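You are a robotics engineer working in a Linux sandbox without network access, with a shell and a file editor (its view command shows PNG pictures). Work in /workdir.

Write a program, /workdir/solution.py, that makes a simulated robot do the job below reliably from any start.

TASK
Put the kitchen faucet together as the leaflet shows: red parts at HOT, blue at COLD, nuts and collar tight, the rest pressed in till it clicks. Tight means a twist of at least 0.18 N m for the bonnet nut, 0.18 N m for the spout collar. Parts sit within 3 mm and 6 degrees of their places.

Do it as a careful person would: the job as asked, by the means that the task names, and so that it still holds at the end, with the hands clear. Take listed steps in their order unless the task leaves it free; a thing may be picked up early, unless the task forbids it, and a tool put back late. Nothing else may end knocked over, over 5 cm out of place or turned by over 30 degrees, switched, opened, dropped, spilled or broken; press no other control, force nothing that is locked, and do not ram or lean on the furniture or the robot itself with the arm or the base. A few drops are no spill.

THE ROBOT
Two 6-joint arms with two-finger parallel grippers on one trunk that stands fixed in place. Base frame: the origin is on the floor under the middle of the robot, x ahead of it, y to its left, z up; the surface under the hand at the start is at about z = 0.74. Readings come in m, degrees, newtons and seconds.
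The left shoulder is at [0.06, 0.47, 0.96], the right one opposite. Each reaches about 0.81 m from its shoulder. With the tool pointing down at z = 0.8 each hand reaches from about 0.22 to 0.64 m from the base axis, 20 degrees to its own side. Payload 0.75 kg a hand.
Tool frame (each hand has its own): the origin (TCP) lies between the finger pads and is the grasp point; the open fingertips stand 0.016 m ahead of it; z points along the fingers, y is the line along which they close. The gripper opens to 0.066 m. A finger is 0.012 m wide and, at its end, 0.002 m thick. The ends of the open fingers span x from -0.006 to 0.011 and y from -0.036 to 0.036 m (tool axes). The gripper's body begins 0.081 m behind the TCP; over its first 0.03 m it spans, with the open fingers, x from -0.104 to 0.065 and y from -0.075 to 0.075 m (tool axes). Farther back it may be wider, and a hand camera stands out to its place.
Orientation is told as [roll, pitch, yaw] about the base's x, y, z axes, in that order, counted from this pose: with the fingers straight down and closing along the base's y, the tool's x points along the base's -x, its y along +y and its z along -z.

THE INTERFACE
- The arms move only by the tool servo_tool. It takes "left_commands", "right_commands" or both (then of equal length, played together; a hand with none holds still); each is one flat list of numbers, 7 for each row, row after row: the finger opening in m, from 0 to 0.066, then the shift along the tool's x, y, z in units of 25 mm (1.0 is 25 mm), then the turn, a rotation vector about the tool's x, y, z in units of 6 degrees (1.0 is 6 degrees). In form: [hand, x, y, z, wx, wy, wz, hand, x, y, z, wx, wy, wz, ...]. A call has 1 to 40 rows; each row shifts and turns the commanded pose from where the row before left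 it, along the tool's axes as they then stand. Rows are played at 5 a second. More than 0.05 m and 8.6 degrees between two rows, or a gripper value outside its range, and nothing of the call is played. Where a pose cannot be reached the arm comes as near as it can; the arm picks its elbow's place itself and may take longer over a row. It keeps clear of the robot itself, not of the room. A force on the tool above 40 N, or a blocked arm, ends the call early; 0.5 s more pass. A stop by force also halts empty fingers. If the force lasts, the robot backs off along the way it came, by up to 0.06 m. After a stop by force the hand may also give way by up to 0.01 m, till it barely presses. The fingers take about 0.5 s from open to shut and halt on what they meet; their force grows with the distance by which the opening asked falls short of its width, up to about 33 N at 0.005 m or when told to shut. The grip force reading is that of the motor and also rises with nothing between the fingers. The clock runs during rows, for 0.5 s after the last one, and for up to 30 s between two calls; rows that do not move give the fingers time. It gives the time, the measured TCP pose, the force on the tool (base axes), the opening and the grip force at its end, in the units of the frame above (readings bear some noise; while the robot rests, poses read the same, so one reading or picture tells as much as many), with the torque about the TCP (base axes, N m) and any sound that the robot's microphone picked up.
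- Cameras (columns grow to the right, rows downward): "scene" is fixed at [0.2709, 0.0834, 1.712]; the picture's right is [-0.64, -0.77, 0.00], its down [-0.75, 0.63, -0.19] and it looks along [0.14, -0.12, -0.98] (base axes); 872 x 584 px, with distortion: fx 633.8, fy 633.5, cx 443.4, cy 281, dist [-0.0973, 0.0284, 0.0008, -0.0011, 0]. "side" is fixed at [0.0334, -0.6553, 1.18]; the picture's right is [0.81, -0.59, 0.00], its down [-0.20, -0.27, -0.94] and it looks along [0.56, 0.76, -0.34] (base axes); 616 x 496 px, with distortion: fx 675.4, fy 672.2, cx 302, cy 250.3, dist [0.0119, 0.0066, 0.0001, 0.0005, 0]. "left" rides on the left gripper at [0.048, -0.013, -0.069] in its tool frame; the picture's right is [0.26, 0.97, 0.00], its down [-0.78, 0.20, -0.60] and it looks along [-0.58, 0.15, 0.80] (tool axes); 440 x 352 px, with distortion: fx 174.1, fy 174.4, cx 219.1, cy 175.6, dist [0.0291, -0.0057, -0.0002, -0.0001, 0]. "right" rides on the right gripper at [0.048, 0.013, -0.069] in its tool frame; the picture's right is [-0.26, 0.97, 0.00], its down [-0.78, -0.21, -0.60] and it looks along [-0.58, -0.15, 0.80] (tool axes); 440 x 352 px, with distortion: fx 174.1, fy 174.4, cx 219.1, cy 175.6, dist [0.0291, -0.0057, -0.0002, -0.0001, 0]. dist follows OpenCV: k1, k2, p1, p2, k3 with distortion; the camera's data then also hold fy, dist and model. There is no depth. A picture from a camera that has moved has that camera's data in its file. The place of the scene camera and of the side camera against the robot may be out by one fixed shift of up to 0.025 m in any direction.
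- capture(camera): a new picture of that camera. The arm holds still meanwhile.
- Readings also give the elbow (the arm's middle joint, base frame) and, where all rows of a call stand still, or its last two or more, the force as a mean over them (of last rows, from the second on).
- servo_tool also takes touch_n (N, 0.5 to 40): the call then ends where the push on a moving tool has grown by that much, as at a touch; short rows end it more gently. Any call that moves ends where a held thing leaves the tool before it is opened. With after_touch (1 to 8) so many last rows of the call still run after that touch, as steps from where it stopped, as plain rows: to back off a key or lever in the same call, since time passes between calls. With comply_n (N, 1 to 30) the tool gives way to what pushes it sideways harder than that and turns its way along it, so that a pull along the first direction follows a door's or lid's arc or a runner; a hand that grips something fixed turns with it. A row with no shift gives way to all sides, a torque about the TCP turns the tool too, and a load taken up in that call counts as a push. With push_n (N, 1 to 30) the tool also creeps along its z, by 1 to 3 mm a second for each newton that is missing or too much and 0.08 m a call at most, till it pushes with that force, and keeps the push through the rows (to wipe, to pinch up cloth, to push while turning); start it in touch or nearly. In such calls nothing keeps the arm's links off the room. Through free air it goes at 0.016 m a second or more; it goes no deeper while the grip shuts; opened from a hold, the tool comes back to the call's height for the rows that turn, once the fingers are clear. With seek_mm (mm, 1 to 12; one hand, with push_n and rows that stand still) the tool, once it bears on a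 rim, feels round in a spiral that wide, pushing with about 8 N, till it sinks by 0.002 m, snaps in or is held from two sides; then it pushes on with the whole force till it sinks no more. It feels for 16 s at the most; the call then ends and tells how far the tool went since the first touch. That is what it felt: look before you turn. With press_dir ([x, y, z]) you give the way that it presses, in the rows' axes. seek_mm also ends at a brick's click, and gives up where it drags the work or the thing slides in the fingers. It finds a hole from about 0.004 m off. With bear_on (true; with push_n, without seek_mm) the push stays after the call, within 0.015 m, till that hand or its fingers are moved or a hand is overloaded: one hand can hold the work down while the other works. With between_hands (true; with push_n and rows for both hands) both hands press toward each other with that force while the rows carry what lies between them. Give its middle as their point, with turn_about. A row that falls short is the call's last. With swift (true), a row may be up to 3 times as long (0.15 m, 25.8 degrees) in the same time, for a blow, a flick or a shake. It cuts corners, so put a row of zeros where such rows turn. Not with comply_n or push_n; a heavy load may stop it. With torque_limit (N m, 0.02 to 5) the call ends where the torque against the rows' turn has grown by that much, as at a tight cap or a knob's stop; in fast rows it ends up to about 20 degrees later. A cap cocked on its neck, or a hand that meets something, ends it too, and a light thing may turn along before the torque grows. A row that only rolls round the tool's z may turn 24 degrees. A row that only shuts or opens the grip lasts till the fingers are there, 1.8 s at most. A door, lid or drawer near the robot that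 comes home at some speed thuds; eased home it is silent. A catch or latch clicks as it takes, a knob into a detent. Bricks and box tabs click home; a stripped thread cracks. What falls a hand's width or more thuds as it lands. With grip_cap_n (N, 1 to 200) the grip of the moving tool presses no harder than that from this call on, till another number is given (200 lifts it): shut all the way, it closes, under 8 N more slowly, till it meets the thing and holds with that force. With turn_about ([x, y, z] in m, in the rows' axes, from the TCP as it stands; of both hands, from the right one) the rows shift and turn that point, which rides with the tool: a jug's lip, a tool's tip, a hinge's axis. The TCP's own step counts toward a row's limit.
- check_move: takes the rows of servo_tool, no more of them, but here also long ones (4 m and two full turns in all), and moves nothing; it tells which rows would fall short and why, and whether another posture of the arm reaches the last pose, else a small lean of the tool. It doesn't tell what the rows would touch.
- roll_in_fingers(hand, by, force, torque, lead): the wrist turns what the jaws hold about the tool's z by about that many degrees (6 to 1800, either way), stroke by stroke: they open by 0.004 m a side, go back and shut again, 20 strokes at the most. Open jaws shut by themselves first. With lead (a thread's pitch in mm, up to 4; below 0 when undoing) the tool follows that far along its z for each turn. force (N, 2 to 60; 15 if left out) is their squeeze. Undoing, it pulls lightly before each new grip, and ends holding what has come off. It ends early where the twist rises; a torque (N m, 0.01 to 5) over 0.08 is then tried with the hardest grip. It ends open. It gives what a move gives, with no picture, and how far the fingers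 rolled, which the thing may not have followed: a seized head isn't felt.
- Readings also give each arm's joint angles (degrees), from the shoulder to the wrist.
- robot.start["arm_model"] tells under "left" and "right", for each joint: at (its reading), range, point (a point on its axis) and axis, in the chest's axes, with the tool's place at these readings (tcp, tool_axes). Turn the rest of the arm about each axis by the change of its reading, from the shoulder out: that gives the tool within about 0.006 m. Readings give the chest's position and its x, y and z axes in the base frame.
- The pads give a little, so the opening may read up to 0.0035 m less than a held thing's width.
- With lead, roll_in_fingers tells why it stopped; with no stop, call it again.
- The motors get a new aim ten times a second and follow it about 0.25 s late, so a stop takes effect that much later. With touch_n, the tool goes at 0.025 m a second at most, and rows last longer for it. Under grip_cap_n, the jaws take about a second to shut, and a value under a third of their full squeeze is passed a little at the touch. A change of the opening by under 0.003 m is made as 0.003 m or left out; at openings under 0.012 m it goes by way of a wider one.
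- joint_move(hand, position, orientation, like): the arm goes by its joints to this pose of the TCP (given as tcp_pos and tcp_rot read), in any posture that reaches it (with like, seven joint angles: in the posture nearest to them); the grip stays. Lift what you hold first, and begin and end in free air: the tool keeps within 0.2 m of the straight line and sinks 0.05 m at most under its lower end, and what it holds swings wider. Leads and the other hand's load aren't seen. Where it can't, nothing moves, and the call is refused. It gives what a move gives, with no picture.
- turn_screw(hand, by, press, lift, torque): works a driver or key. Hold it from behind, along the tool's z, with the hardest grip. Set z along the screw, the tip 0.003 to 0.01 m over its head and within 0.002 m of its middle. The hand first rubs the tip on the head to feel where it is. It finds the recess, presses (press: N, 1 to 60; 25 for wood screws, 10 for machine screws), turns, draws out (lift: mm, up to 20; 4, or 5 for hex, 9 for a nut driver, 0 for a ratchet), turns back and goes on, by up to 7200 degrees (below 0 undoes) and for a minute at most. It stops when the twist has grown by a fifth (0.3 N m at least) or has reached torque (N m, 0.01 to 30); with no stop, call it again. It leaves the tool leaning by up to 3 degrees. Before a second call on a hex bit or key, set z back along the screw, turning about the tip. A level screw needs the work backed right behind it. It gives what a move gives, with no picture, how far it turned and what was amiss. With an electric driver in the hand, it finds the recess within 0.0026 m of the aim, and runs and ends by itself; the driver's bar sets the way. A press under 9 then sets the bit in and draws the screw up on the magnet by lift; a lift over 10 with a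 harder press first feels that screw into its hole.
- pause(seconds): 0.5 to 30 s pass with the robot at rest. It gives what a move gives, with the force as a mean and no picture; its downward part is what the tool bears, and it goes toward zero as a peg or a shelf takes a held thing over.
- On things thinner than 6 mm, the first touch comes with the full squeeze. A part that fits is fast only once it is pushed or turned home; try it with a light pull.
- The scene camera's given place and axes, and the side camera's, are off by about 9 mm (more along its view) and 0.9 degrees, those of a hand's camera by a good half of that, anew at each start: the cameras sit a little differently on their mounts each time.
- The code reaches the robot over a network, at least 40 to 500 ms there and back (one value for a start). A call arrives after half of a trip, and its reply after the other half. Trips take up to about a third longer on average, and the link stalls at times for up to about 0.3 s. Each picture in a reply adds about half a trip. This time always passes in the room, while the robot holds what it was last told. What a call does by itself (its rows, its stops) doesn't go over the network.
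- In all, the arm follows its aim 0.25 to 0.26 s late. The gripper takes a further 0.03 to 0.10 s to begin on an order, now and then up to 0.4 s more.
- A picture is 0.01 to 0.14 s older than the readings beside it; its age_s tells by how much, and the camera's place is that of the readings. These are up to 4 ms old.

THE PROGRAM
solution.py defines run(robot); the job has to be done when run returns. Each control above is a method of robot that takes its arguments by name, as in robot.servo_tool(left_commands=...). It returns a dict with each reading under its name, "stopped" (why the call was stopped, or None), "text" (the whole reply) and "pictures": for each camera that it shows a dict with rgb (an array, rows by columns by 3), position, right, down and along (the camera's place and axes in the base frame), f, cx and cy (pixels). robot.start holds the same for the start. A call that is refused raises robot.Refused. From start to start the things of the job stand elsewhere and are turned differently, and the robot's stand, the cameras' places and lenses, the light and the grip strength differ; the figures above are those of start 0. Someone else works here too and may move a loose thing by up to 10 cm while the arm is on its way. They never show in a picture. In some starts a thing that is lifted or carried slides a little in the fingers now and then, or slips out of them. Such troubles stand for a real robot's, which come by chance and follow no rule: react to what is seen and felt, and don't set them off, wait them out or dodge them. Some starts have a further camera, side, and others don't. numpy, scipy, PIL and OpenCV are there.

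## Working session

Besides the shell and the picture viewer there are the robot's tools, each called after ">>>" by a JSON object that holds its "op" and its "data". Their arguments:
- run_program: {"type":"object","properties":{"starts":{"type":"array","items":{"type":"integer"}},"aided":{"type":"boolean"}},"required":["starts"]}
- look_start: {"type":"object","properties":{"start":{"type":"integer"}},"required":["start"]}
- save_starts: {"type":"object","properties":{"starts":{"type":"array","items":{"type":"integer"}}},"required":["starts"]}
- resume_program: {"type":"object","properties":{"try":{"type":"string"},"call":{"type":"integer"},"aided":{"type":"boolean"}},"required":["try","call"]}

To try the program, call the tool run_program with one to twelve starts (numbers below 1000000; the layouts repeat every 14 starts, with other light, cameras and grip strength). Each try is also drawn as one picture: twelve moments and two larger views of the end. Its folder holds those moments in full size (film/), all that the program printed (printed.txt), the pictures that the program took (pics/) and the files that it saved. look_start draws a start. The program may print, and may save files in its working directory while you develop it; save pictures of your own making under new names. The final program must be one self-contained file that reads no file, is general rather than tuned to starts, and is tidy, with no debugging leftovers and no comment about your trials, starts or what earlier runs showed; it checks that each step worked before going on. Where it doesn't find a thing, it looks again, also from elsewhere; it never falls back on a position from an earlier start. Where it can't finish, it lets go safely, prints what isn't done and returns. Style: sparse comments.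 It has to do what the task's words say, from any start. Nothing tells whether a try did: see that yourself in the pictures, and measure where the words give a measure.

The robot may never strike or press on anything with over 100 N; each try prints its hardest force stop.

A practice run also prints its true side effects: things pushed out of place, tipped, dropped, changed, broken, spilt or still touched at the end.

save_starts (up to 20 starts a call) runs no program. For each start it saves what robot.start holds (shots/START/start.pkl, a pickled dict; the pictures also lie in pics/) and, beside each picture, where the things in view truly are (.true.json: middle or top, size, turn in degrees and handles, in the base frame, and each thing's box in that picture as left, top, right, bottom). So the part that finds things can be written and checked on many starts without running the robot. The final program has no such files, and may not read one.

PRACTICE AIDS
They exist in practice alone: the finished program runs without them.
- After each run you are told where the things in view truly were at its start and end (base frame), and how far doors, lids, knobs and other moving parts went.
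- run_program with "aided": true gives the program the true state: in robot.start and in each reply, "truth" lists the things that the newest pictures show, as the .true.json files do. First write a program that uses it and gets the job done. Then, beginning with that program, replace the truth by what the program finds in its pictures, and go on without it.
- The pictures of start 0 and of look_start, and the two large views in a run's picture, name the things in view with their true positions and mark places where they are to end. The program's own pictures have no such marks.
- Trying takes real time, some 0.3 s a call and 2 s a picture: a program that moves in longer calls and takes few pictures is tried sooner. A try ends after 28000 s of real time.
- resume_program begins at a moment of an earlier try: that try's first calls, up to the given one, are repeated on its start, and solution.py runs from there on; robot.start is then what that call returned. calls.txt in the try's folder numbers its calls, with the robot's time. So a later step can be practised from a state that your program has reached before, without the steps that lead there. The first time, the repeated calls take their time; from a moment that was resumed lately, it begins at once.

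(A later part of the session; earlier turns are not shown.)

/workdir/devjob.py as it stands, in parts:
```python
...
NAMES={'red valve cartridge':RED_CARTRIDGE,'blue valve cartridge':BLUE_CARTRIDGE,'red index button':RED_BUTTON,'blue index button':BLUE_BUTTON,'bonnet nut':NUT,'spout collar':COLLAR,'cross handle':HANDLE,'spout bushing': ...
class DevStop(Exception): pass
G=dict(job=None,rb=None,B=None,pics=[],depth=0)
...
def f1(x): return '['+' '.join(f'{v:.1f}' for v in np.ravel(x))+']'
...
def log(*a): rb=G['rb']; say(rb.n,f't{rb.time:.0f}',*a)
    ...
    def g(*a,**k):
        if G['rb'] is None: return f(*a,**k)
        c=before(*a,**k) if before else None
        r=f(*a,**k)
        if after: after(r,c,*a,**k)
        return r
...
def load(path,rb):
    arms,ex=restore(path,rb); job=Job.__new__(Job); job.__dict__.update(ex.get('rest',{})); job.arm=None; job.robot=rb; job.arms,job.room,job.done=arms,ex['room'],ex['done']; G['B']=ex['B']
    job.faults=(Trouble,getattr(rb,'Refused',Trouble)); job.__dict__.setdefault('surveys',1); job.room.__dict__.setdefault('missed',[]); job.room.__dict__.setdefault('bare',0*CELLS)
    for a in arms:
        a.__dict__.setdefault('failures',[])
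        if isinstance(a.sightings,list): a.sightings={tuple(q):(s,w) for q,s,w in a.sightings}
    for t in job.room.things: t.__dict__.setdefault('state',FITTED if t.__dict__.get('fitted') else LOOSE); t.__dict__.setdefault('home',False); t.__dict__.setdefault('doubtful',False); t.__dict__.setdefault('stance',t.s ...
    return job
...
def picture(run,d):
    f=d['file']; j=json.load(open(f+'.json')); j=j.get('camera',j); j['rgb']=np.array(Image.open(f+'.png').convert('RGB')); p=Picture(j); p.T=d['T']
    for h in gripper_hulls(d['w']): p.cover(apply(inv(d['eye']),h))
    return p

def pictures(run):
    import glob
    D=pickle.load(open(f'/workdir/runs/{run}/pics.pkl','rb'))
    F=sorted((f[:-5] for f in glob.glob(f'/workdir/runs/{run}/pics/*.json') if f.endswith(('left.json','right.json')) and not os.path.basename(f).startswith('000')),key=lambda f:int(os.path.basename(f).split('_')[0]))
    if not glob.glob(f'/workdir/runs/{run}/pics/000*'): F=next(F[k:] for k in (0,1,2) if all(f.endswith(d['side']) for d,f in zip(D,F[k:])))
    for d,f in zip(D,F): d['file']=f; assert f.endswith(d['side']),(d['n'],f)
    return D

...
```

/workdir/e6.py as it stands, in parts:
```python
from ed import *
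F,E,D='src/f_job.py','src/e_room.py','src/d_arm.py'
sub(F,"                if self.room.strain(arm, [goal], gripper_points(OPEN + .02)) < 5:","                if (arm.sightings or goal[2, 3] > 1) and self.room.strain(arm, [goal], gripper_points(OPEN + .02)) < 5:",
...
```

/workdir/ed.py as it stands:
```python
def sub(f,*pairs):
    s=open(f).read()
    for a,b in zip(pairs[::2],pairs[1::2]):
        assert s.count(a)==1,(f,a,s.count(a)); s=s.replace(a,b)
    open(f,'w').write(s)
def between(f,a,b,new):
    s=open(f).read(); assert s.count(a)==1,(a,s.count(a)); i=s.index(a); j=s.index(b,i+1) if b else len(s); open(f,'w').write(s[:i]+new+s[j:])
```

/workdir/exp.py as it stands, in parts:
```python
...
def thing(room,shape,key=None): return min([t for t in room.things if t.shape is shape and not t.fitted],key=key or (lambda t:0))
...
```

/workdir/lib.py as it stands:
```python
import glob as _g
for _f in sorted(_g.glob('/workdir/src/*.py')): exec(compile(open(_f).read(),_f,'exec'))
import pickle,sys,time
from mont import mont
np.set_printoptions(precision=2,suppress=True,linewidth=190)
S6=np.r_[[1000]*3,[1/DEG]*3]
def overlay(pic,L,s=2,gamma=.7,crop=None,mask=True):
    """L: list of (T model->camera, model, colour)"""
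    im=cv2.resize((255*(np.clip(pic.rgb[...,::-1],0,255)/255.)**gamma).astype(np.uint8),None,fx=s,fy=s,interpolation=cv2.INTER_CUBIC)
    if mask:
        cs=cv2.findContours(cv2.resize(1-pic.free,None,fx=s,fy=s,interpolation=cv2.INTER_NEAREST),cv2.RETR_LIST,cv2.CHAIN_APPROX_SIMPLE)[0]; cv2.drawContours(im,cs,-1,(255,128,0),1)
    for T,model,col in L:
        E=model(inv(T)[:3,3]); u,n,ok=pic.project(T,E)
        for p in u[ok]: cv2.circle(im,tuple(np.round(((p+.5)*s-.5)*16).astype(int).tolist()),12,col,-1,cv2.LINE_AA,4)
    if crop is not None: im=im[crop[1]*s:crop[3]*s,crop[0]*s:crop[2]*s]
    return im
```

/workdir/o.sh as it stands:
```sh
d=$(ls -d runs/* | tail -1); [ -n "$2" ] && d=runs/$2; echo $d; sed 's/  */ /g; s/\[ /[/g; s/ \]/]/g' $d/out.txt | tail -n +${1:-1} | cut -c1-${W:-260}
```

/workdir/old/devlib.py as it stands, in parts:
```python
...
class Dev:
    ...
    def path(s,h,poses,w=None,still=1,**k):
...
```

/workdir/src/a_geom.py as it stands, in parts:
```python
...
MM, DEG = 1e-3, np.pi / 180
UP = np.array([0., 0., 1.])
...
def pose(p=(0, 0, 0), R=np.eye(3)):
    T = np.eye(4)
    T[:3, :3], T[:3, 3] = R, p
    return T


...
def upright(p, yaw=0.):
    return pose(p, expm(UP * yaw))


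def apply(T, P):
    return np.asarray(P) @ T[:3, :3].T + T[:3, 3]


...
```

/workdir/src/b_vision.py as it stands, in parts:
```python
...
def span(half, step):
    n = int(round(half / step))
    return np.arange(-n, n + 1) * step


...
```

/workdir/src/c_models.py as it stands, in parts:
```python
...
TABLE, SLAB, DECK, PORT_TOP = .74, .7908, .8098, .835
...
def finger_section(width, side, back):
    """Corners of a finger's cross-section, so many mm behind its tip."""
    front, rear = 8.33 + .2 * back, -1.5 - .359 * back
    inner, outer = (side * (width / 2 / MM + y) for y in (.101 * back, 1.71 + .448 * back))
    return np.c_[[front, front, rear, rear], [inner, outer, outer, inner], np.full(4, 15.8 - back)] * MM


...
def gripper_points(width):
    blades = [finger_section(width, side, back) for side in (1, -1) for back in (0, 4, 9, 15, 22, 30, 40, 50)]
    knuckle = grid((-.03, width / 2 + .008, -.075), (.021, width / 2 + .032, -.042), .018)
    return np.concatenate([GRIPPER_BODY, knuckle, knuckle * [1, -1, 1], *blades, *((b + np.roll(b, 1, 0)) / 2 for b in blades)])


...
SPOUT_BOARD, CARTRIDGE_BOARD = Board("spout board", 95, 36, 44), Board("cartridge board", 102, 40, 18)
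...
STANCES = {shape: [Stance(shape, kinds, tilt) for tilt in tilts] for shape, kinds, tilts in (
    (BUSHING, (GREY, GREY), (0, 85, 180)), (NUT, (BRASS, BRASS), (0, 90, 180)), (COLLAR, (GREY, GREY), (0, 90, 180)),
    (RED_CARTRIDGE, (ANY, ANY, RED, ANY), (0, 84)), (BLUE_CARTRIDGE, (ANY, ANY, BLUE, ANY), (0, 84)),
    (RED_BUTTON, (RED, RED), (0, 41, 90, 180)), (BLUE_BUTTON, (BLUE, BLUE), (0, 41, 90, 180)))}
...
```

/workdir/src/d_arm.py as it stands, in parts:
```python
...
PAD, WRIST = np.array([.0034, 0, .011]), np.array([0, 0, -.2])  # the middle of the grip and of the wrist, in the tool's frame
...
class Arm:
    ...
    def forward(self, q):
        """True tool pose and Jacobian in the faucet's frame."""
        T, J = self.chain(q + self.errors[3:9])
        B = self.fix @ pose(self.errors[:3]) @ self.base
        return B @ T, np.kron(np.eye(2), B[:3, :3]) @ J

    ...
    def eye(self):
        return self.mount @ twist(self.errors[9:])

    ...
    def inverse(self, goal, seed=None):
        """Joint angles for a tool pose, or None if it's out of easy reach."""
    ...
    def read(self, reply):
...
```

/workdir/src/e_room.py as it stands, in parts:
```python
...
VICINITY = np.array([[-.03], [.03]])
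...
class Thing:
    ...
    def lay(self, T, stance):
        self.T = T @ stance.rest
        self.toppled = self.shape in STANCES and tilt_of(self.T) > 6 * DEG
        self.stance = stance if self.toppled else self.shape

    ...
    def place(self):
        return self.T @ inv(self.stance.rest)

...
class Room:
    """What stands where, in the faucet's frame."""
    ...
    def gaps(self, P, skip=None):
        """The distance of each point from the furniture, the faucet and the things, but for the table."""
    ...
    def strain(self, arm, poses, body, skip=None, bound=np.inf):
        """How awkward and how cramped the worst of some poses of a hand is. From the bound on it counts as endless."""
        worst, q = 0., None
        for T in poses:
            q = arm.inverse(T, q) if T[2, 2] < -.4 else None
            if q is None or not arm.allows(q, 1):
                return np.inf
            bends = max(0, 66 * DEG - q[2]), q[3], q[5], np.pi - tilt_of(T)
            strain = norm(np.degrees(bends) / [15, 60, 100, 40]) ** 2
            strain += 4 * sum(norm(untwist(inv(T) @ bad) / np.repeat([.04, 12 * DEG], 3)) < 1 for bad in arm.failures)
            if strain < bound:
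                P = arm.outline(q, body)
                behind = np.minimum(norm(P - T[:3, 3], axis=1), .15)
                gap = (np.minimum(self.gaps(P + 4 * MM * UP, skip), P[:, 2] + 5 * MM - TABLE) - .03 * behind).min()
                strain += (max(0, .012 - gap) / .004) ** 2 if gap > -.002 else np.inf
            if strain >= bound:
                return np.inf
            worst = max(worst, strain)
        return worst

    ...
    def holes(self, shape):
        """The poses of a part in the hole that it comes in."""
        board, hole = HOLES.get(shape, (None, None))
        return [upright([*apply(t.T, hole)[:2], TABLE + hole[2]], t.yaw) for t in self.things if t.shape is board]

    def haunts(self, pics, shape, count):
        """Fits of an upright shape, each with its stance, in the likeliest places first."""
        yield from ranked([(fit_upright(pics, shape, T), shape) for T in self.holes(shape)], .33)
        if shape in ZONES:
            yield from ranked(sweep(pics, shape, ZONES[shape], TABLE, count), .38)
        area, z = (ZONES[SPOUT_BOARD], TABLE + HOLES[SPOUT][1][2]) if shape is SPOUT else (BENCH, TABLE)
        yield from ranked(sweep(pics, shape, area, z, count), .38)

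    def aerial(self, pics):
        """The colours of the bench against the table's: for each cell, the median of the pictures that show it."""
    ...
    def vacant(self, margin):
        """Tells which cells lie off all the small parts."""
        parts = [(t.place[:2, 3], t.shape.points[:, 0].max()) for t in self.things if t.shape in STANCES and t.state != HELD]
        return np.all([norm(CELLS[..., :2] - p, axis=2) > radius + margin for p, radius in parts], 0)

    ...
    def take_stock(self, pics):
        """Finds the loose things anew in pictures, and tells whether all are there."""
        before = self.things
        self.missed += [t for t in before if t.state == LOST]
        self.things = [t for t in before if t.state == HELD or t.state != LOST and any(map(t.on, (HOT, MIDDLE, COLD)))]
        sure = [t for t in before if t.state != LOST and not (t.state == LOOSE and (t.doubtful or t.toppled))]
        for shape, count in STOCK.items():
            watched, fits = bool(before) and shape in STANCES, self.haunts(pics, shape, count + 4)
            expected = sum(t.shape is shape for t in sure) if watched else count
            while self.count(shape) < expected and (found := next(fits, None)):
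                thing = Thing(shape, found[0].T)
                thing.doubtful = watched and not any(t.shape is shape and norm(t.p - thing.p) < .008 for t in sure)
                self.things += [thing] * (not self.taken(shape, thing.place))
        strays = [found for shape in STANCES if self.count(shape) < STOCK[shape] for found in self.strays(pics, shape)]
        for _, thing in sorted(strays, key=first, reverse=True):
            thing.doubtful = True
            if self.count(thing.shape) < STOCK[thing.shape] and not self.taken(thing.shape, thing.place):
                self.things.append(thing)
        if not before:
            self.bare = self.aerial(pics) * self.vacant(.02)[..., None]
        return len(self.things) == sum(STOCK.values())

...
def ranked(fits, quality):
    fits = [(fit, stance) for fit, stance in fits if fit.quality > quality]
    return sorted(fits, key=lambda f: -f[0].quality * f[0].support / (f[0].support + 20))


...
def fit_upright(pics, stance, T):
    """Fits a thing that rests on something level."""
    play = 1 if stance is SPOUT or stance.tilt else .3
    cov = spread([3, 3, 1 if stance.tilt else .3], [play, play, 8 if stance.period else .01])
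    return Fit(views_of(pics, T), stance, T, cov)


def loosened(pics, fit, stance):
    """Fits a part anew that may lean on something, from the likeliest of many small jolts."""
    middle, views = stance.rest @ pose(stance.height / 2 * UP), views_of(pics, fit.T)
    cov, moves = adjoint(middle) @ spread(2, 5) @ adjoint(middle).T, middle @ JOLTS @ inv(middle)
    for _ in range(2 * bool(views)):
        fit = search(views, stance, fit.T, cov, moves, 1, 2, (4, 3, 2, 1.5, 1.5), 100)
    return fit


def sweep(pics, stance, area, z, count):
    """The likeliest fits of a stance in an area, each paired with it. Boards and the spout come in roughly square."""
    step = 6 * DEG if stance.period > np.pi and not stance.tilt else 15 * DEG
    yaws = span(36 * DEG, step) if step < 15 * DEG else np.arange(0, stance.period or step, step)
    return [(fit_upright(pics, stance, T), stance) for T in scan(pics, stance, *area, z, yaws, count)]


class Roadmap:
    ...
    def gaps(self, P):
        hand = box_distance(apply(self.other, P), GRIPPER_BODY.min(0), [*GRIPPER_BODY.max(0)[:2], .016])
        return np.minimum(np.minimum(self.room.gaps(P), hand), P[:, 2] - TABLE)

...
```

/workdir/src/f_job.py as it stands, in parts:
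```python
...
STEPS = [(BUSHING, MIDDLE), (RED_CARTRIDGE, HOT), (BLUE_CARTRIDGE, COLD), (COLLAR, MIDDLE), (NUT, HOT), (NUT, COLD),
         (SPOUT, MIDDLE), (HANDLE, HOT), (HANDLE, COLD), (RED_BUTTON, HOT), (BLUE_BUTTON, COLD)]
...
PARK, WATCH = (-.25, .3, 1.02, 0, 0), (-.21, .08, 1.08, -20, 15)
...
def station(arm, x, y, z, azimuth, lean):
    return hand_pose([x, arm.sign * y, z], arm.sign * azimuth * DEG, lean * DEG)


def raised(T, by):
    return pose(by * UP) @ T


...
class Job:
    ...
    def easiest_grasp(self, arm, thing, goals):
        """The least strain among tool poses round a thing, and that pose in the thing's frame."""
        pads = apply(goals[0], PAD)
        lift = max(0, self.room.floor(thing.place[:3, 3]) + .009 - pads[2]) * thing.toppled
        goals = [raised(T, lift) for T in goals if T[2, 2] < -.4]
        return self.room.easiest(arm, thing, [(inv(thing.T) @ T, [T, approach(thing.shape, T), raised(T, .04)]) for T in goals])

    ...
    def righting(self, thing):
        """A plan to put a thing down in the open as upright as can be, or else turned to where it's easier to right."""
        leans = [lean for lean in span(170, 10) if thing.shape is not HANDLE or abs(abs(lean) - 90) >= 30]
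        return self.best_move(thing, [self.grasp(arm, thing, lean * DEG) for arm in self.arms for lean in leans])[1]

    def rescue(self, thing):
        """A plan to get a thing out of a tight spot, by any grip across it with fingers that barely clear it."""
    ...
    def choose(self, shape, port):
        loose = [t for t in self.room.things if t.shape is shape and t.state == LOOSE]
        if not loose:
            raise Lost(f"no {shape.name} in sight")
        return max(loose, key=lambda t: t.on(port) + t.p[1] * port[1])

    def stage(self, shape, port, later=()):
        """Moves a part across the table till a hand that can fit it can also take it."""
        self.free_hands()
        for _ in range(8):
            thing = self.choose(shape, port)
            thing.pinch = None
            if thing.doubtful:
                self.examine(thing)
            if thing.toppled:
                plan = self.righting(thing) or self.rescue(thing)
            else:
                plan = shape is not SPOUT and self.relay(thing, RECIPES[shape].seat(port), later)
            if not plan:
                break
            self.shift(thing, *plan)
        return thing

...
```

View /workdir/v/a.png

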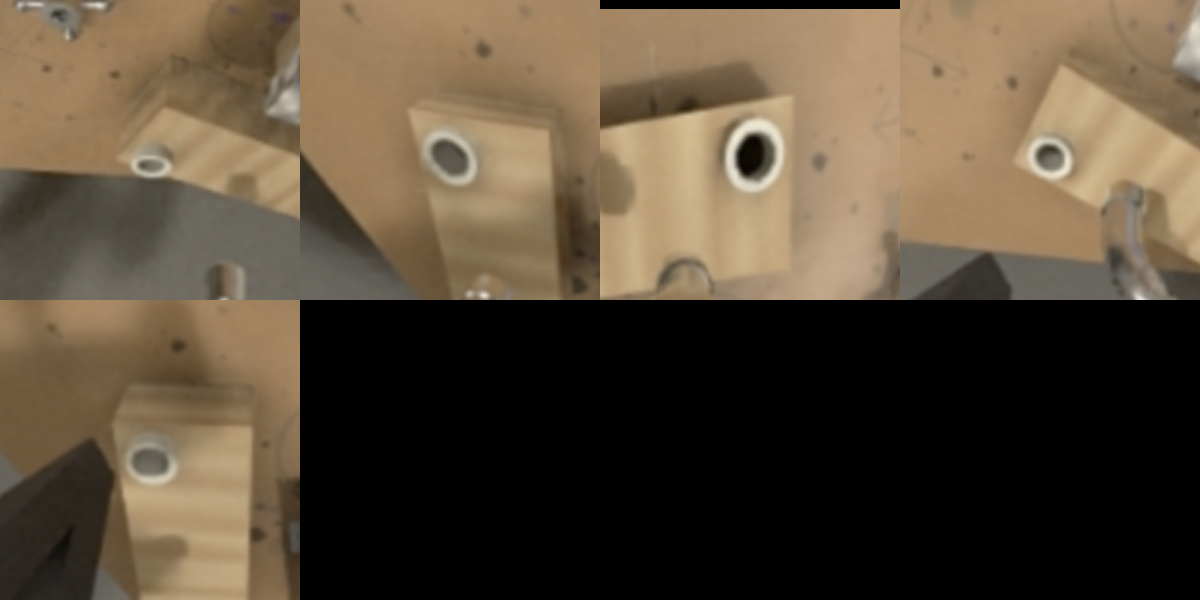

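```bash
cd /workdir && W=210 sh o.sh 1 065_start342 | grep -v "way \|TRUTH" | awk '/STEP 10/,/END/' | cut -c1-175 | grep -v "stock" | head -70
```

```text
437 t1147 STEP 10 blue button
437 t1147 pick left blue button [64.4 233.2 752.9] az -36 lean 10 strain 3.2
439 t1156 locate reg- q 0.88 s 35 alt [8.8] d [0.3 0.7 -0.0] | true-est [-0.7 0.2 0.0] yaw -6 tilt 0
441 t1158 locate reg- q 0.84 s 33 alt [] d [0.1 0.0 0.0] | true-est [-0.9 0.2 -0.0] yaw -6 tilt 0
445 t1162 locate reg- q 0.75 s 30 alt [] d [-0.4 0.4 -0.0] | true-est [-0.5 -0.2 -0.1] yaw -6 tilt 0
448 t1166 grip l F[6.8 -3.6 0.1] Mz 0.00 w 17.5 32.5 
451 t1170 inspect reg- q 0.82 s 17 d [-0.4 -0.0 -1.0 0.0 -0.0 0.0] w 17.5 foot[66.1 131.6 -38.8] tilt[-0.1 0.2] | true-est [-0.0 -0.1 -0.2] yaw -6 tilt 0
451 t1170 set_down [-220.0 -22.1 740.0] tilt 0
453 t1179 STOP dev drop 
454 t1180 TROUBLE blue button: dev drop
456 t1183 SAVED ck_d10.pkl call 456
496 t1306 EXAMINE blue button 3 views -> stance 90 tilt 90 [-187.3 13.0 750.3] | true centre [-194.7 11.8 750.0] tilt 90
496 t1306 pick left blue button [-187.3 13.0 750.3] az 14 lean 10 strain 1.4
498 t1317 locate reg[0.2 0.2 0.1] q 0.68 s 47 alt [] d [0.2 -0.8 0.0] | true centre [-194.7 11.8 750.0] tilt 90
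501 t1320 locate reg[0.1 -0.1 0.0] q 0.78 s 52 alt [] d [0.0 0.2 -0.0] | true centre [-194.7 11.8 750.0] tilt 90
507 t1326 locate reg[-0.0 -0.0 -0.0] q 0.65 s 42 alt [] d [-0.3 -0.0 0.0] | true centre [-194.7 11.8 750.0] tilt 90
511 t1332 grip l F[-0.4 1.0 2.2] Mz -0.01 w 17.3 33.3 
514 t1336 inspect reg[-0.1 0.0 -0.0] q 0.72 s 26 d [0.0 0.0 0.9 0.0 -0.1 -0.0] w 17.3 foot[-188.9 16.6 -46.4] tilt[-55.7 -13.3] | true centre [-195.7 14.8 788.0] tilt 90
514 t1336 set_down [-153.3 125.3 740.0] tilt 41
516 t1344 inspect reg[0.1 -0.3 -0.2] q 0.59 s 20 d [-0.1 -0.0 -0.3 -0.0 0.1 -0.0] w 17.3 foot[-157.2 19.9 -62.7] tilt[26.3 26.7] | true centre [-152.8 124.8 777.0] tilt 42
524 t1355 STOP stopped in row 2 (left hand): the force on the tool passed its limit at 40 N (the readings are from after the 
526 t1356 TROUBLE blue button: stopped in row 2 (left hand): the force on the tool passed its limit at 40 N (the readings are from after the stop); the commanded pose is now t
527 t1359 set_down [-113.3 81.1 740.0] tilt 41
529 t1361 inspect reg[0.0 -0.1 -0.0] q 0.36 s 12 d [0.7 0.1 0.1 0.0 -0.0 -0.0] w 17.3 foot[-124.7 -26.9 -72.0] tilt[27.4 26.4] | true centre [-121.7 77.8 773.0] tilt 77
542 t1377 set down
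548 t1390 EXAMINE blue button 3 views -> stance 90 tilt 90 [-114.8 73.0 749.8] | true centre [-109.7 77.9 750.0] tilt 90
548 t1390 pick left blue button [-114.8 73.0 749.8] az 47 lean 18 strain 5.0
550 t1402 locate reg- q 0.55 s 52 alt [] d [0.0 0.5 -0.0] | true centre [-109.7 77.9 750.0] tilt 90
552 t1403 locate reg[-0.2 0.0 -0.0] q 0.54 s 51 alt [] d [0.0 -0.2 0.0] | true centre [-109.7 77.9 750.0] tilt 90
558 t1409 locate reg[0.7 0.2 -0.1] q 0.48 s 44 alt [] d [0.4 0.3 -0.0] | true centre [-109.7 77.9 750.0] tilt 90
559 t1410 STOP stopped in row 2 (left hand): the force on the tool passed its limit at 40 N (the readings are from after the 
561 t1412 TROUBLE blue button: stopped in row 2 (left hand): the force on the tool passed its limit at 40 N (the readings are from after the stop); the commanded pose is now t
563 t1416 pick left blue button [-114.7 73.9 749.4] az -134 lean 18 strain 5.8
565 t1429 locate reg[0.4 -0.4 0.0] q 0.62 s 42 alt [] d [0.0 -0.5 0.0] | true centre [-109.7 77.9 750.0] tilt 90
567 t1430 locate reg[-0.0 -0.1 0.3] q 0.75 s 51 alt [] d [0.5 0.1 0.0] | true centre [-109.7 77.9 750.0] tilt 90
571 t1436 STOP stopped in row 2 (left hand): the force on the tool passed its limit at 40 N (the readings are from after the 
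573 t1438 TROUBLE blue button: stopped in row 2 (left hand): the force on the tool passed its limit at 40 N (the readings are from after the stop); the commanded pose is now t
575 t1442 pick left blue button [-115.6 72.4 748.9] az 44 lean 18 strain 9.7
577 t1456 locate reg[-0.4 -0.1 -0.2] q 0.55 s 52 alt [] d [-0.1 0.0 -0.0] | true centre [-109.7 77.9 750.0] tilt 90
579 t1458 locate reg[0.4 -0.2 0.1] q 0.47 s 45 alt [] d [0.0 0.1 -0.0] | true centre [-109.7 77.9 750.0] tilt 90
585 t1464 locate reg[0.3 0.5 -0.2] q 0.55 s 50 alt [] d [0.2 0.4 -0.0] | true centre [-109.7 77.9 750.0] tilt 90
589 t1473 STOP stopped in row 2 (left hand): the force on the tool passed its limit at 40 N (the readings are from after the 
590 t1474 TROUBLE blue button: stopped in row 2 (left hand): the force on the tool passed its limit at 40 N (the readings are from after the stop); the commanded pose is now t
592 t1478 pick left blue button [-114.6 74.1 748.8] az -134 lean 18 strain 10.4
594 t1491 locate reg[0.4 -0.5 0.0] q 0.71 s 48 alt [] d [0.0 -1.6 0.0] | true centre [-108.7 77.9 749.0] tilt 90
596 t1493 locate reg[0.1 0.0 0.2] q 0.76 s 50 alt [] d [0.2 -0.5 0.0] | true centre [-108.7 77.9 749.0] tilt 90
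602 t1498 locate reg- q 0.76 s 50 alt [] d [0.4 -0.1 0.0] | true centre [-108.7 77.9 749.0] tilt 90
604 t1501 STOP stopped in row 2 (left hand): the force on the tool passed its limit at 40 N (the readings are from after the 
606 t1503 TROUBLE blue button: stopped in row 2 (left hand): the force on the tool passed its limit at 40 N (the readings are from after the stop); the commanded pose is now t
608 t1507 pick left blue button [-114.5 71.1 748.2] az 43 lean 18 strain 13.9
610 t1520 locate reg[-0.3 -0.2 -0.2] q 0.57 s 52 alt [] d [0.1 0.6 -0.0] | true centre [-108.7 77.9 749.0] tilt 90
612 t1521 locate reg[0.2 0.1 -0.0] q 0.51 s 48 alt [] d [-0.0 0.2 -0.0] | true centre [-108.7 77.9 749.0] tilt 90
615 t1525 STOP stopped in row 2 (left hand): the force on the tool passed its limit at 40 N (the readings are from after the 
617 t1527 TROUBLE blue button: stopped in row 2 (left hand): the force on the tool passed its limit at 40 N (the readings are from after the stop); the commanded pose is now t
619 t1531 pick left blue button [-113.9 72.7 748.1] az -134 lean 17 strain 14.3
621 t1545 locate reg[-0.0 -0.1 -0.2] q 0.67 s 46 alt [] d [0.0 -0.5 0.0] | true centre [-108.7 77.9 749.0] tilt 90
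623 t1547 locate reg[-0.0 -0.2 0.2] q 0.75 s 51 alt [] d [0.1 -0.0 0.0] | true centre [-108.7 77.9 749.0] tilt 90
626 t1551 STOP stopped in row 2 (left hand): the force on the tool passed its limit at 40 N (the readings are from after the 
628 t1554 TROUBLE blue button: stopped in row 2 (left hand): the force on the tool passed its limit at 40 N (the readings are from after the stop); the commanded pose is now t
630 t1557 pick left blue button [-114.6 71.2 748.0] az 45 lean 17 strain 17.7
632 t1570 locate reg[-0.2 -0.1 -0.3] q 0.52 s 50 alt [] d [-0.0 0.2 -0.0] | true centre [-108.7 77.9 749.0] tilt 90
634 t1571 locate reg[0.2 0.1 -0.1] q 0.46 s 44 alt [] d [0.0 0.5 -0.0] | true centre [-108.7 77.9 749.0] tilt 90
639 t1577 STOP stopped in row 2 (left hand): the force on the tool passed its limit at 40 N (the readings are from after the 
641 t1579 TROUBLE blue button: stopped in row 2 (left hand): the force on the tool passed its limit at 40 N (the readings are from after the stop); the commanded pose is now t
643 t1583 pick right blue button [-114.0 72.8 748.0] az 46 lean 31 strain 2.7
646 t1597 locate reg[0.1 -0.2 0.2] q 0.67 s 63 alt [] d [-0.7 -0.5 -0.0] | true centre [-108.7 77.9 749.0] tilt 90
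648 t1598 locate reg[-0.1 0.0 -0.1] q 0.63 s 59 alt [] d [-0.6 0.3 -0.0] | true centre [-108.7 77.9 749.0] tilt 90
653 t1603 locate reg[0.1 0.2 0.0] q 0.65 s 60 alt [] d [-0.4 -0.0 0.0] | true centre [-108.7 77.9 749.0] tilt 90
656 t1609 grip r F[-1.3 -1.8 2.0] Mz 0.05 w 17.3 32.9 
659 t1612 inspect reg[-0.2 0.0 -0.1] q 0.62 s 41 d [-0.2 0.2 0.1 0.1 0.0 0.2] w 17.3 foot[-113.8 -28.9 -45.6] tilt[38.1 42.8] | true centre [-108.7 77.9 789.0] tilt 90
```

```bash
cd /workdir && for s in 340 341 344 345; do echo == $s; W=170 sh o.sh 1 065_start$s | grep -v "way \|TRUTH\|stock" | grep -B3 "STOP stopped" | cut -c1-170; done
```

```text
== 340
422 t1145 pick left blue button [15.0 199.5 742.7] az 127 lean 35 strain 11.0
425 t1167 locate reg- q 0.64 s 37 alt [] d [0.5 0.8 -1.2] | true centre [10.3 201.0 748.0] tilt 39
427 t1169 locate reg- q 0.63 s 36 alt [] d [0.1 0.4 -3.2] | true centre [10.3 201.0 748.0] tilt 39
431 t1174 STOP stopped in row 2 (left hand): the force on the tool passed its limit at 40 N (the readings are from after the 
--
435 t1181 pick left blue button [13.6 198.7 743.1] az 121 lean 34 strain 13.0
437 t1185 locate reg- q 0.71 s 41 alt [] d [-0.1 0.5 -1.7] | true centre [10.3 201.0 748.0] tilt 39
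439 t1186 locate reg- q 0.57 s 33 alt [] d [0.1 -0.2 0.9] | true centre [10.3 201.0 748.0] tilt 39
442 t1190 STOP stopped in row 2 (left hand): the force on the tool passed its limit at 40 N (the readings are from after the 
--
446 t1196 pick left blue button [13.5 198.4 743.0] az -75 lean 37 strain 9.6
448 t1208 locate reg[0.1 0.1 0.5] q 0.64 s 35 alt [] d [-0.9 0.3 -1.1] | true centre [10.3 201.0 748.0] tilt 39
450 t1210 locate reg[0.2 0.1 0.1] q 0.57 s 31 alt [] d [0.4 0.4 -1.1] | true centre [10.3 201.0 748.0] tilt 39
452 t1213 STOP stopped in row 2 (left hand): the force on the tool passed its limit at 40 N (the readings are from after the 
--
456 t1219 pick left blue button [14.5 197.2 742.2] az -78 lean 37 strain 13.8
458 t1223 locate reg[-0.1 -0.2 0.1] q 0.67 s 37 alt [] d [-0.3 -0.3 0.7] | true centre [10.3 201.0 748.0] tilt 39
460 t1225 locate reg[-0.1 -0.1 0.0] q 0.64 s 35 alt [] d [0.3 0.7 -2.4] | true centre [10.3 201.0 748.0] tilt 39
462 t1228 STOP stopped in row 2 (left hand): the force on the tool passed its limit at 40 N (the readings are from after the 
== 341
571 t1457 pick left blue button [-96.3 107.8 747.4] az -123 lean 33 strain inf
573 t1474 locate reg[-0.1 -0.0 -0.1] q 0.58 s 42 alt [] d [0.2 0.1 -0.0] | true centre [-101.8 102.9 749.0] tilt 68
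575 t1476 locate reg[0.2 -0.1 -0.0] q 0.62 s 44 alt [] d [0.1 0.1 -0.0] | true centre [-101.8 102.9 749.0] tilt 68
578 t1480 STOP stopped in row 2 (left hand): the force on the tool passed its limit at 40 N (the readings are from after the 
--
582 t1486 pick left blue button [-95.9 107.9 747.0] az -123 lean 33 strain inf
584 t1492 locate reg[-0.2 -0.0 0.0] q 0.64 s 46 alt [] d [0.2 -0.2 -0.0] | true centre [-101.8 102.9 749.0] tilt 68
586 t1494 locate reg[0.1 0.0 0.0] q 0.57 s 40 alt [] d [0.1 0.2 -0.0] | true centre [-101.8 102.9 749.0] tilt 68
589 t1498 STOP stopped in row 2 (left hand): the force on the tool passed its limit at 40 N (the readings are from after the 
== 344
527 t1398 pick left blue button [-174.3 140.4 750.1] az -62 lean 21 strain 7.0
529 t1409 locate reg[0.0 -0.2 0.3] q 0.72 s 49 alt [] d [-0.0 -0.2 0.0] | true centre [-177.9 147.9 750.0] tilt 90
531 t1411 locate reg[-0.1 0.1 0.1] q 0.74 s 49 alt [] d [-0.1 -0.6 0.0] | true centre [-177.9 147.9 750.0] tilt 90
535 t1416 STOP stopped in row 2 (left hand): the force on the tool passed its limit at 40 N (the readings are from after the 
--
539 t1422 pick left blue button [-173.7 141.1 750.2] az -58 lean 21 strain 12.1
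541 t1425 locate reg[0.0 0.0 -0.0] q 0.72 s 49 alt [] d [0.0 0.3 -0.0] | true centre [-177.9 147.9 750.0] tilt 90
543 t1427 locate reg[-0.0 -0.0 0.0] q 0.76 s 50 alt [] d [0.2 0.2 0.0] | true centre [-177.9 147.9 750.0] tilt 90
548 t1433 STOP stopped in row 2 (left hand): the force on the tool passed its limit at 40 N (the readings are from after the 
== 345
275 t793 pick left blue cartridge [-122.6 158.8 749.3] az 154 lean 32 strain 9.6
277 t809 locate reg- q 0.76 s 254 alt [] d [1.1 0.9 0.0] | true-est [83.3 97.2 -4.1] yaw -2 tilt 0
279 t811 locate reg- q 0.69 s 235 alt [] d [-0.5 -0.1 -0.0] | true-est [83.5 97.0 -4.7] yaw -2 tilt 0
281 t814 STOP stopped in row 2 (left hand): the force on the tool passed its limit at 40 N (the readings are from after the 
--
285 t819 pick left blue cartridge [-122.8 158.0 748.7] az 153 lean 32 strain 14.7
287 t823 locate reg- q 0.72 s 232 alt [] d [0.5 0.6 -0.0] | true-est [83.6 97.6 -4.1] yaw -2 tilt 0
290 t826 locate reg- q 0.68 s 225 alt [] d [-0.5 -0.5 0.1] | true-est [83.4 97.1 -4.7] yaw -2 tilt 0
292 t829 STOP stopped in row 2 (left hand): the force on the tool passed its limit at 53 N (the readings are from after the 
--
296 t835 pick left blue cartridge [-122.7 157.8 748.7] az 153 lean 33 strain 19.2
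298 t839 locate reg- q 0.71 s 238 alt [] d [0.5 0.5 0.0] | true-est [83.3 97.8 -4.1] yaw -2 tilt 0
300 t841 locate reg- q 0.66 s 220 alt [] d [-0.6 -0.6 0.0] | true-est [83.2 97.2 -4.7] yaw -2 tilt 0
301 t843 STOP stopped in row 5 (left hand): the force on the tool passed its limit at 40 N (the readings are from after the 
```

```bash
cd /workdir && cat > t133.py <<'E'
from devjob import *
class RB: n=0; Refused=Trouble
for s in (340,341,342,344,345):
    run=f'runs/065_start{s}'; L=pickle.load(open(run+'/log.pkl','rb')); M=pickle.load(open(run+'/moves.pkl','rb'))
    import glob
    job=load(sorted(glob.glob(run+'/ck_d10.pkl'))[0],RB())
    for n,name,k,r in L:
        if r.get('stopped') and 'force' in r['stopped']:
            a=job.arms['right hand' in r['stopped']]; a.read(r); a.fix=np.eye(4)
            prev=[m for m in M if m['n']<n and m['side']==a.side][-1]; T=a.forward(prev['goal'])[0]
            P=apply(T,gripper_points(a.width)); Q=apply(a.tool,gripper_points(a.width)); i=P[:,2].argmin()
            print(s,n,a.side,'w',round(a.width*1000),'goal before: lowest',round((P[i,2]-TABLE)*1000,1),'pt',f1(gripper_points(a.width)[i]*1000),'now',round((Q[:,2].min()-TABLE)*1000,1),'F',f1(a.force),'gap',round(job.room.gaps(Q).min()*1000,1))
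E
python t133.py; python - <<'E'
import cv2
im=cv2.imread('/workdir/runs/065_start345/film.png'); cv2.imwrite('/workdir/v/a.png',im[600:])
E
```

```text
340 431 left w 44 goal before: lowest -3.2 pt [-1.5 23.7 15.8] now 1.1 F [-1.0 0.6 0.8] gap -2.1
340 442 left w 44 goal before: lowest -3.1 pt [-1.5 23.6 15.8] now 1.1 F [-1.3 -0.4 0.9] gap -1.9
340 452 left w 44 goal before: lowest -5.7 pt [8.3 -23.6 15.8] now 0.7 F [1.3 -0.7 -0.8] gap 5.5
340 462 left w 44 goal before: lowest -5.5 pt [8.3 -23.5 15.8] now 0.9 F [0.0 0.3 -0.6] gap 6.4
341 578 left w 44 goal before: lowest -5.2 pt [-1.5 -23.7 15.8] now 0.8 F [1.0 -1.2 0.4] gap -1.1
341 589 left w 44 goal before: lowest -5.2 pt [-1.5 -23.6 15.8] now 0.6 F [3.0 -4.3 0.3] gap -2.0
342 337 right w 44 goal before: lowest 75.0 pt [-1.5 -23.8 15.8] now 74.6 F [-0.6 0.1 3.2] gap -1.2
342 524 left w 17 goal before: lowest 6.8 pt [-1.5 10.4 15.8] now 22.3 F [-0.7 -0.4 0.8] gap 28.6
342 559 left w 44 goal before: lowest -1.9 pt [-1.5 24.0 15.8] now 0.8 F [-0.9 1.3 3.3] gap -4.1
342 571 left w 44 goal before: lowest -2.3 pt [8.3 -23.8 15.8] now 0.9 F [-1.4 1.0 4.6] gap -4.2
342 589 left w 35 goal before: lowest -1.5 pt [-1.5 19.1 15.8] now 1.2 F [-15.8 19.1 26.5] gap -4.4
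342 604 left w 45 goal before: lowest -3.0 pt [8.3 -24.0 15.8] now 0.8 F [-1.1 1.3 5.0] gap -4.2
342 615 left w 44 goal before: lowest -2.7 pt [-1.5 23.6 15.8] now 1.1 F [0.3 1.2 -0.2] gap -3.7
342 626 left w 44 goal before: lowest -2.4 pt [8.3 -23.8 15.8] now 0.9 F [-2.1 1.3 4.4] gap -4.2
342 639 left w 44 goal before: lowest -2.5 pt [-1.5 24.0 15.8] now 0.9 F [-1.0 0.9 2.4] gap -4.0
342 732 left w 26 goal before: lowest -1.3 pt [-116.0 -26.0 -96.0] now -1.4 F [-16.7 4.7 25.3] gap 9.9
344 535 left w 44 goal before: lowest -2.2 pt [8.3 -23.6 15.8] now 0.5 F [-2.4 0.1 4.9] gap 1.5
344 548 left w 44 goal before: lowest -2.4 pt [8.3 -23.7 15.8] now 0.4 F [-1.7 0.3 4.5] gap 1.8
345 281 left w 48 goal before: lowest -5.2 pt [-1.5 -25.6 15.8] now 0.3 F [0.7 1.3 5.7] gap 4.4
345 292 left w 48 goal before: lowest -5.4 pt [-1.5 -25.5 15.8] now 0.5 F [-1.2 2.4 6.9] gap 4.9
345 301 left w 47 goal before: lowest 6.6 pt [-1.5 -25.4 15.8] now 0.4 F [-0.3 1.7 6.4] gap 5.4
```

View /workdir/v/a.png

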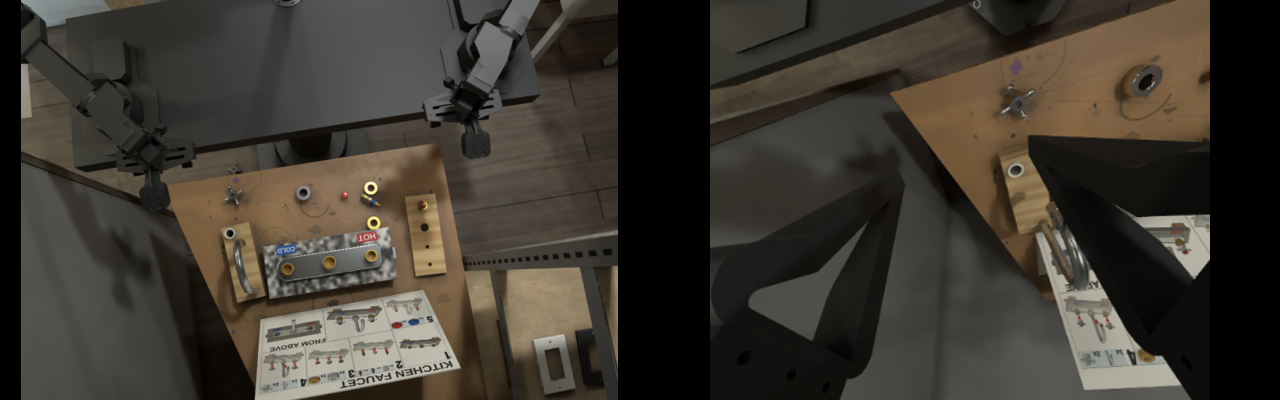

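```bash
cd /workdir && cp -r src old/src_065 && python - <<'E'
from ed import *
sub('src/e_room.py',
'''                behind = np.minimum(norm(P - T[:3, 3], axis=1), .15)
                gap = (np.minimum(self.gaps(P + 4 * MM * UP, skip), P[:, 2] + 5 * MM - TABLE) - .03 * behind).min()
                strain += (max(0, .012 - gap) / .004) ** 2 if gap > -.002 else np.inf
''','''                doubt = .03 * np.minimum(norm(P - T[:3, 3], axis=1), .15)
                height = (P[:, 2] - doubt).min() - TABLE
                gap = min((self.gaps(P + 4 * MM * UP, skip) - doubt).min(), height + 5 * MM)
                strain += (max(0, .012 - gap) / .004) ** 2 if gap > -.002 and height > .5 * MM else np.inf
''',
'''        yield from ranked([(fit_upright(pics, shape, T), shape) for T in self.holes(shape)], .33)
''','''        for T in self.holes(shape):
            yield from ranked([(fit_upright(pics, shape, T), shape)], .33)
            if shape in STANCES:
                yield from ranked(sweep(pics, shape, T[:2, 3] + VICINITY, T[2, 3], 3), .38)
''',
'''                thing = Thing(shape, found[0].T)
''','''                thing = Thing(shape, (shunted(pics, *found) if isinstance(shape, Board) else found[0]).T)
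''',
'''        strays = [found for shape in STANCES''','''        if not before:
            self.bare = self.aerial(pics) * self.vacant(.02)[..., None]
        strays = [found for shape in STANCES''',
'''        if not before:
            self.bare = self.aerial(pics) * self.vacant(.02)[..., None]
        return len(self.things)''','''        return len(self.things)''',
'''def loosened(pics, fit, stance):''','''def shunted(pics, fit, board):
    """Fits a board anew from places along its length, as its ends are easily mistaken."""
    return max((fit_upright(pics, board, fit.T @ pose([x, 0, 0])) for x in span(.02, .005)), key=lambda f: f.score)


def loosened(pics, fit, stance):''')
sub('src/f_job.py',
'''        pads = apply(goals[0], PAD)
        lift = max(0, self.room.floor(thing.place[:3, 3]) + .009 - pads[2]) * thing.toppled
        goals = [raised(T, lift) for T in goals if T[2, 2] < -.4]
''','''        if thing.toppled:
            floor, tips = self.room.floor(thing.place[:3, 3]), np.r_[tuple(finger_section(thing.opening, s, 0) for s in (1, -1))]
            goals = [raised(T, max(0, floor + .009 - apply(T, PAD)[2])) for T in goals]
            lifts = [max(0, floor + .0025 - apply(T, tips)[:, 2].min()) for T in goals]
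            goals = [raised(T, lift) for T, lift in zip(goals, lifts) if lift < .005]
''')
E
cat t115.py; cat > t134.py <<'E'
from devjob import *
import glob
class RB: n=0; Refused=Trouble
for d in sorted(glob.glob('runs/065_*'))[int(sys.argv[1])::2]:
    run=d[5:]; D=pictures(run); L=pickle.load(open(d+'/log.pkl','rb')); job=load(glob.glob(d+'/ck_d*.pkl')[0],RB()); B=G['B']
    ends=[int(l.split()[0]) for l in open(d+'/out.txt') if ' stock 1' in l]; out=[]
    for e in ends[:5]:
        pics=[picture(run,x) for x in [x for x in D if x['n']<=e and 'ok' in x][-16:]]
        for b in (SPOUT_BOARD,CARTRIDGE_BOARD):
            t=[t for n,_,_,r in L if n<=e for t in r.get('truth') or [] if NAMES.get(t['name']) is b][-1]; p=apply(B,t['centre'])
            f=next(Room().haunts(pics,b,5))[0]; g=shunted(pics,f,b)
            out.append(f"{norm((f.T[:3,3]-p)[:2])*1000:.0f}>{norm((g.T[:3,3]-p)[:2])*1000:.0f}")
    print(run,*out,flush=True)
E
(python t134.py 0 > o1.txt 2>&1 &  python t134.py 1 > o2.txt 2>&1; wait); cat o1.txt o2.txt
```

```text
from t113 import *
cases={'220':(327,1209),'221':(865,),'222':(306,675),'223':(724,)}
for k in sys.argv[1].split(','):
    run='053_start'+k; S=surveys(run)
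    for s in S:
        if s['n'] not in cases[k]: continue
        job,shape=setup2(run,s,S); room=job.room; pics=[picture(run,d) for d in s['pics']]; t0=time.process_time()
        P(open(f'runs/{run}/ck_e{s["step"]}.pkl','wb')).dump((lambda n,ds,ex:(n,ds,{**ex,'room':room}))(*U(open(f'runs/{run}/ck_d{s["step"]}.pkl','rb')).load()))
        ok=room.take_stock(pics); t1=time.process_time()
        th=next(t for t in room.things if t.shape is shape and t.doubtful); print(k,s['n'],shape.name,ok,f1(th.place[:3,3]*1000),round(tiltof(th.T)),f'{t1-t0:.0f}s')
        for f in (job.righting,job.rescue):
            t0=time.process_time(); plan=f(th)
            if plan:
                arm,grasp,spot,st=plan; T=th.T@grasp
                print('   ',f.__name__,arm.side,'z',T[:3,2],'y',T[:3,1],'pinch',th.pinch,'to',spot,round(st.tilt/DEG),f'strain {room.strain(arm,[T],gripper_points(th.opening),th):.1f}',f'{time.process_time()-t0:.0f}s',flush=True)
            else: print('   ',f.__name__,'none',f'{time.process_time()-t0:.0f}s')
065_start340 1>1 0>0 0>0 0>0 0>0 0>1 0>1 0>0 0>0 1>1
065_start342 0>0 1>1 1>0 1>1 1>0 1>1 0>0 0>1 0>0 1>1
065_start344 1>1 1>0 1>1 1>1 0>0 0>1 1>1 1>1 1>1 1>1
065_start346 1>1 0>0 1>1 0>0 1>1 0>1 6>1 1>1 6>1 1>1
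065_start341 1>1 0>0 1>1 0>0 1>1 0>1 1>1 0>0 1>1 1>1
065_start343 12>1 0>0 1>1 0>0 1>1 0>0 0>1 0>0 0>1 0>0
065_start345 0>0 1>1 0>0 1>1 0>0 1>1 0>0 1>1 0>0 1>1
065_start347 0>1 1>1 0>1 1>1 0>0 1>1 0>0 1>1 10>0 1>1
```

```bash
cd /workdir && python - <<'E'
from ed import *
sub('src/f_job.py','''        if thing.toppled:
            floor, tips = self.room.floor(thing.place[:3, 3]), np.r_[tuple(finger_section(thing.opening, s, 0) for s in (1, -1))]
''','''        goals = [T for T in goals if T[2, 2] < -.4]
        if thing.toppled:
            floor = self.room.floor(thing.place[:3, 3])
            tips = np.concatenate([finger_section(thing.opening, side, 0) for side in (1, -1)])
''')
sub('lib.py',"_g.glob('/workdir/src/*.py')","_g.glob(__import__('os').environ.get('SRC','/workdir/src')+'/*.py')")
E
cat > t135.py <<'E'
from devjob import *
import glob
class RB: n=0; Refused=Trouble
rnd=np.random.default_rng(1); runs=[d for d in sorted(glob.glob('runs/043_*')) if os.path.exists(d+'/ck_10.pkl')]; res=[]
for k in range(int(sys.argv[1])):
    i=[0,1,2,9,10,10,3,4,7][k%9]; shape,port=STEPS[i]; d=runs[k%len(runs)]
    job=load(f'{d}/ck_{min(i,6)}.pkl',RB()); room=job.room
    for a in job.arms: a.q=a.inverse(station(a,*PARK)); a.failures=[]
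    th=job.choose(shape,port); st=STANCES[shape][1+rnd.integers(len(STANCES[shape])-1)]
    while True:
        th.lay(upright([rnd.uniform(-.24,.04),rnd.uniform(-.15,.24),TABLE],rnd.uniform(0,2*np.pi)),st)
        if room.gaps(apply(th.T,shape.points),th).min()>0 and room.floor(th.place[:3,3])==TABLE: break
    t=time.process_time(); plan=job.righting(th); how='R'
    if not plan: plan=job.rescue(th); how='P'
    s='none'
    if plan:
        arm,g,spot,to=plan; T=th.T@g; low=apply(T,gripper_points(th.opening))[:,2].min()-TABLE; s=f'{how} to {to.tilt/DEG:.0f} low {low*1000:.0f}'
    print(k,shape.name[:9],round(st.tilt/DEG),f1(th.place[:2,3]*1000),s,f'{time.process_time()-t:.0f}s',flush=True)
E
(SRC=/workdir/old/src_065 python t135.py 45 > o1.txt 2>&1 &  python t135.py 45 > o2.txt 2>&1; wait); paste o1.txt <(sed 's/.*\] //' o2.txt) | sed 's/\.[0-9]//g' | column -t -s$'\t'
```

```text
bash: column: command not found
```

```bash
cd /workdir && paste -d'|' o1.txt <(sed 's/.*\] //' o2.txt) | sed 's/\.[0-9]//g'
```

```text
0 spout bus 85 [-152 15] R to 16 low 1 5s|R to 16 low 3 5s
1 red cartr 84 [-125 64] R to 84 low 9 4s|R to 84 low 9 4s
2 blue cart 84 [-202 7] R to 0 low 7 4s|R to 0 low 7 4s
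3 red butto 90 [-166 142] R to 41 low 2 3s|R to 41 low 2 2s
4 blue butt 90 [-88 -42] P to 90 low 1 9s|P to 90 low 2 7s
5 blue butt 90 [-111 -125] R to 41 low 4 2s|R to 41 low 4 1s
6 spout col 180 [-74 -48] R to 90 low 2 4s|R to 90 low 2 4s
7 bonnet nu 180 [-97 49] R to 90 low 2 6s|R to 90 low 2 6s
8 cross han 45 [-186 162] R to 0 low 11 0s|R to 0 low 11 0s
9 spout bus 85 [-238 101] R to 16 low 1 4s|R to 16 low 2 3s
10 red cartr 84 [-121 79] R to 8 low 8 5s|R to 8 low 8 3s
11 blue cart 84 [-222 171] R to 0 low 7 3s|R to 0 low 7 2s
12 red butto 41 [-151 119] R to 0 low 6 2s|R to 0 low 6 2s
13 blue butt 90 [-129 -147] R to 41 low 3 3s|R to 41 low 3 2s
14 blue butt 90 [-210 96] R to 41 low 3 4s|R to 41 low 3 2s
15 spout col 90 [-219 -49] R to 0 low 6 5s|R to 0 low 6 5s
16 bonnet nu 90 [-204 -3] R to 25 low 12 5s|R to 25 low 12 4s
17 cross han 56 [-114 -6] R to 0 low 20 1s|R to 0 low 20 1s
18 spout bus 85 [-160 -27] R to 0 low 8 6s|R to 0 low 2 5s
19 red cartr 84 [-218 40] P to 84 low 4 3s|P to 84 low 4 2s
20 blue cart 84 [-202 47] R to 0 low 1 4s|R to 0 low 3 4s
21 red butto 41 [-157 149] R to 0 low 3 3s|R to 0 low 3 2s
22 blue butt 180 [-187 3] R to 90 low 2 7s|R to 90 low 2 8s
23 blue butt 41 [-153 4] R to 0 low 4 5s|R to 0 low 4 4s
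24 spout col 180 [-98 -143] R to 90 low 2 5s|R to 90 low 2 5s
25 bonnet nu 90 [-235 -31] R to 25 low 13 6s|R to 25 low 13 6s
26 cross han 45 [-232 24] R to 0 low 12 2s|R to 0 low 12 2s
27 spout bus 85 [-106 -100] R to 16 low 1 4s|R to 16 low 2 3s
28 red cartr 84 [-70 185] R to 84 low 1 3s|R to 84 low 2 2s
29 blue cart 84 [-71 -37] none 3s|none 2s
30 red butto 180 [-218 225] R to 90 low 2 4s|R to 90 low 2 4s
31 blue butt 41 [-230 -77] R to 0 low 7 4s|R to 0 low 7 3s
32 blue butt 90 [-195 221] R to 0 low 2 4s|R to 0 low 2 3s
33 spout col 180 [-191 -75] R to 106 low 3 6s|R to 106 low 3 6s
34 bonnet nu 90 [-52 179] P to 90 low 8 6s|P to 90 low 8 5s
35 cross han 45 [-233 -103] R to 0 low 11 2s|R to 0 low 11 2s
36 spout bus 85 [-72 -48] P to 85 low 4 5s|P to 85 low 4 4s
37 red cartr 84 [-159 -111] R to 84 low -4 2s|P to 84 low 8 4s
38 blue cart 84 [-132 -142] R to 84 low 9 3s|R to 84 low 9 2s
39 red butto 41 [-179 11] R to 0 low 4 5s|R to 0 low 4 4s
40 blue butt 180 [-151 -141] R to 110 low 3 5s|R to 110 low 3 5s
41 blue butt 180 [-222 -113] R to 90 low 2 7s|R to 90 low 2 7s
42 spout col 180 [-145 191] R to 90 low 2 4s|R to 106 low 2 4s
43 bonnet nu 180 [-217 211] R to 90 low 2 4s|R to 90 low 2 4s
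44 cross han 180 [-208 31] R to 92 low 2 2s|R to 92 low 2 3s
```

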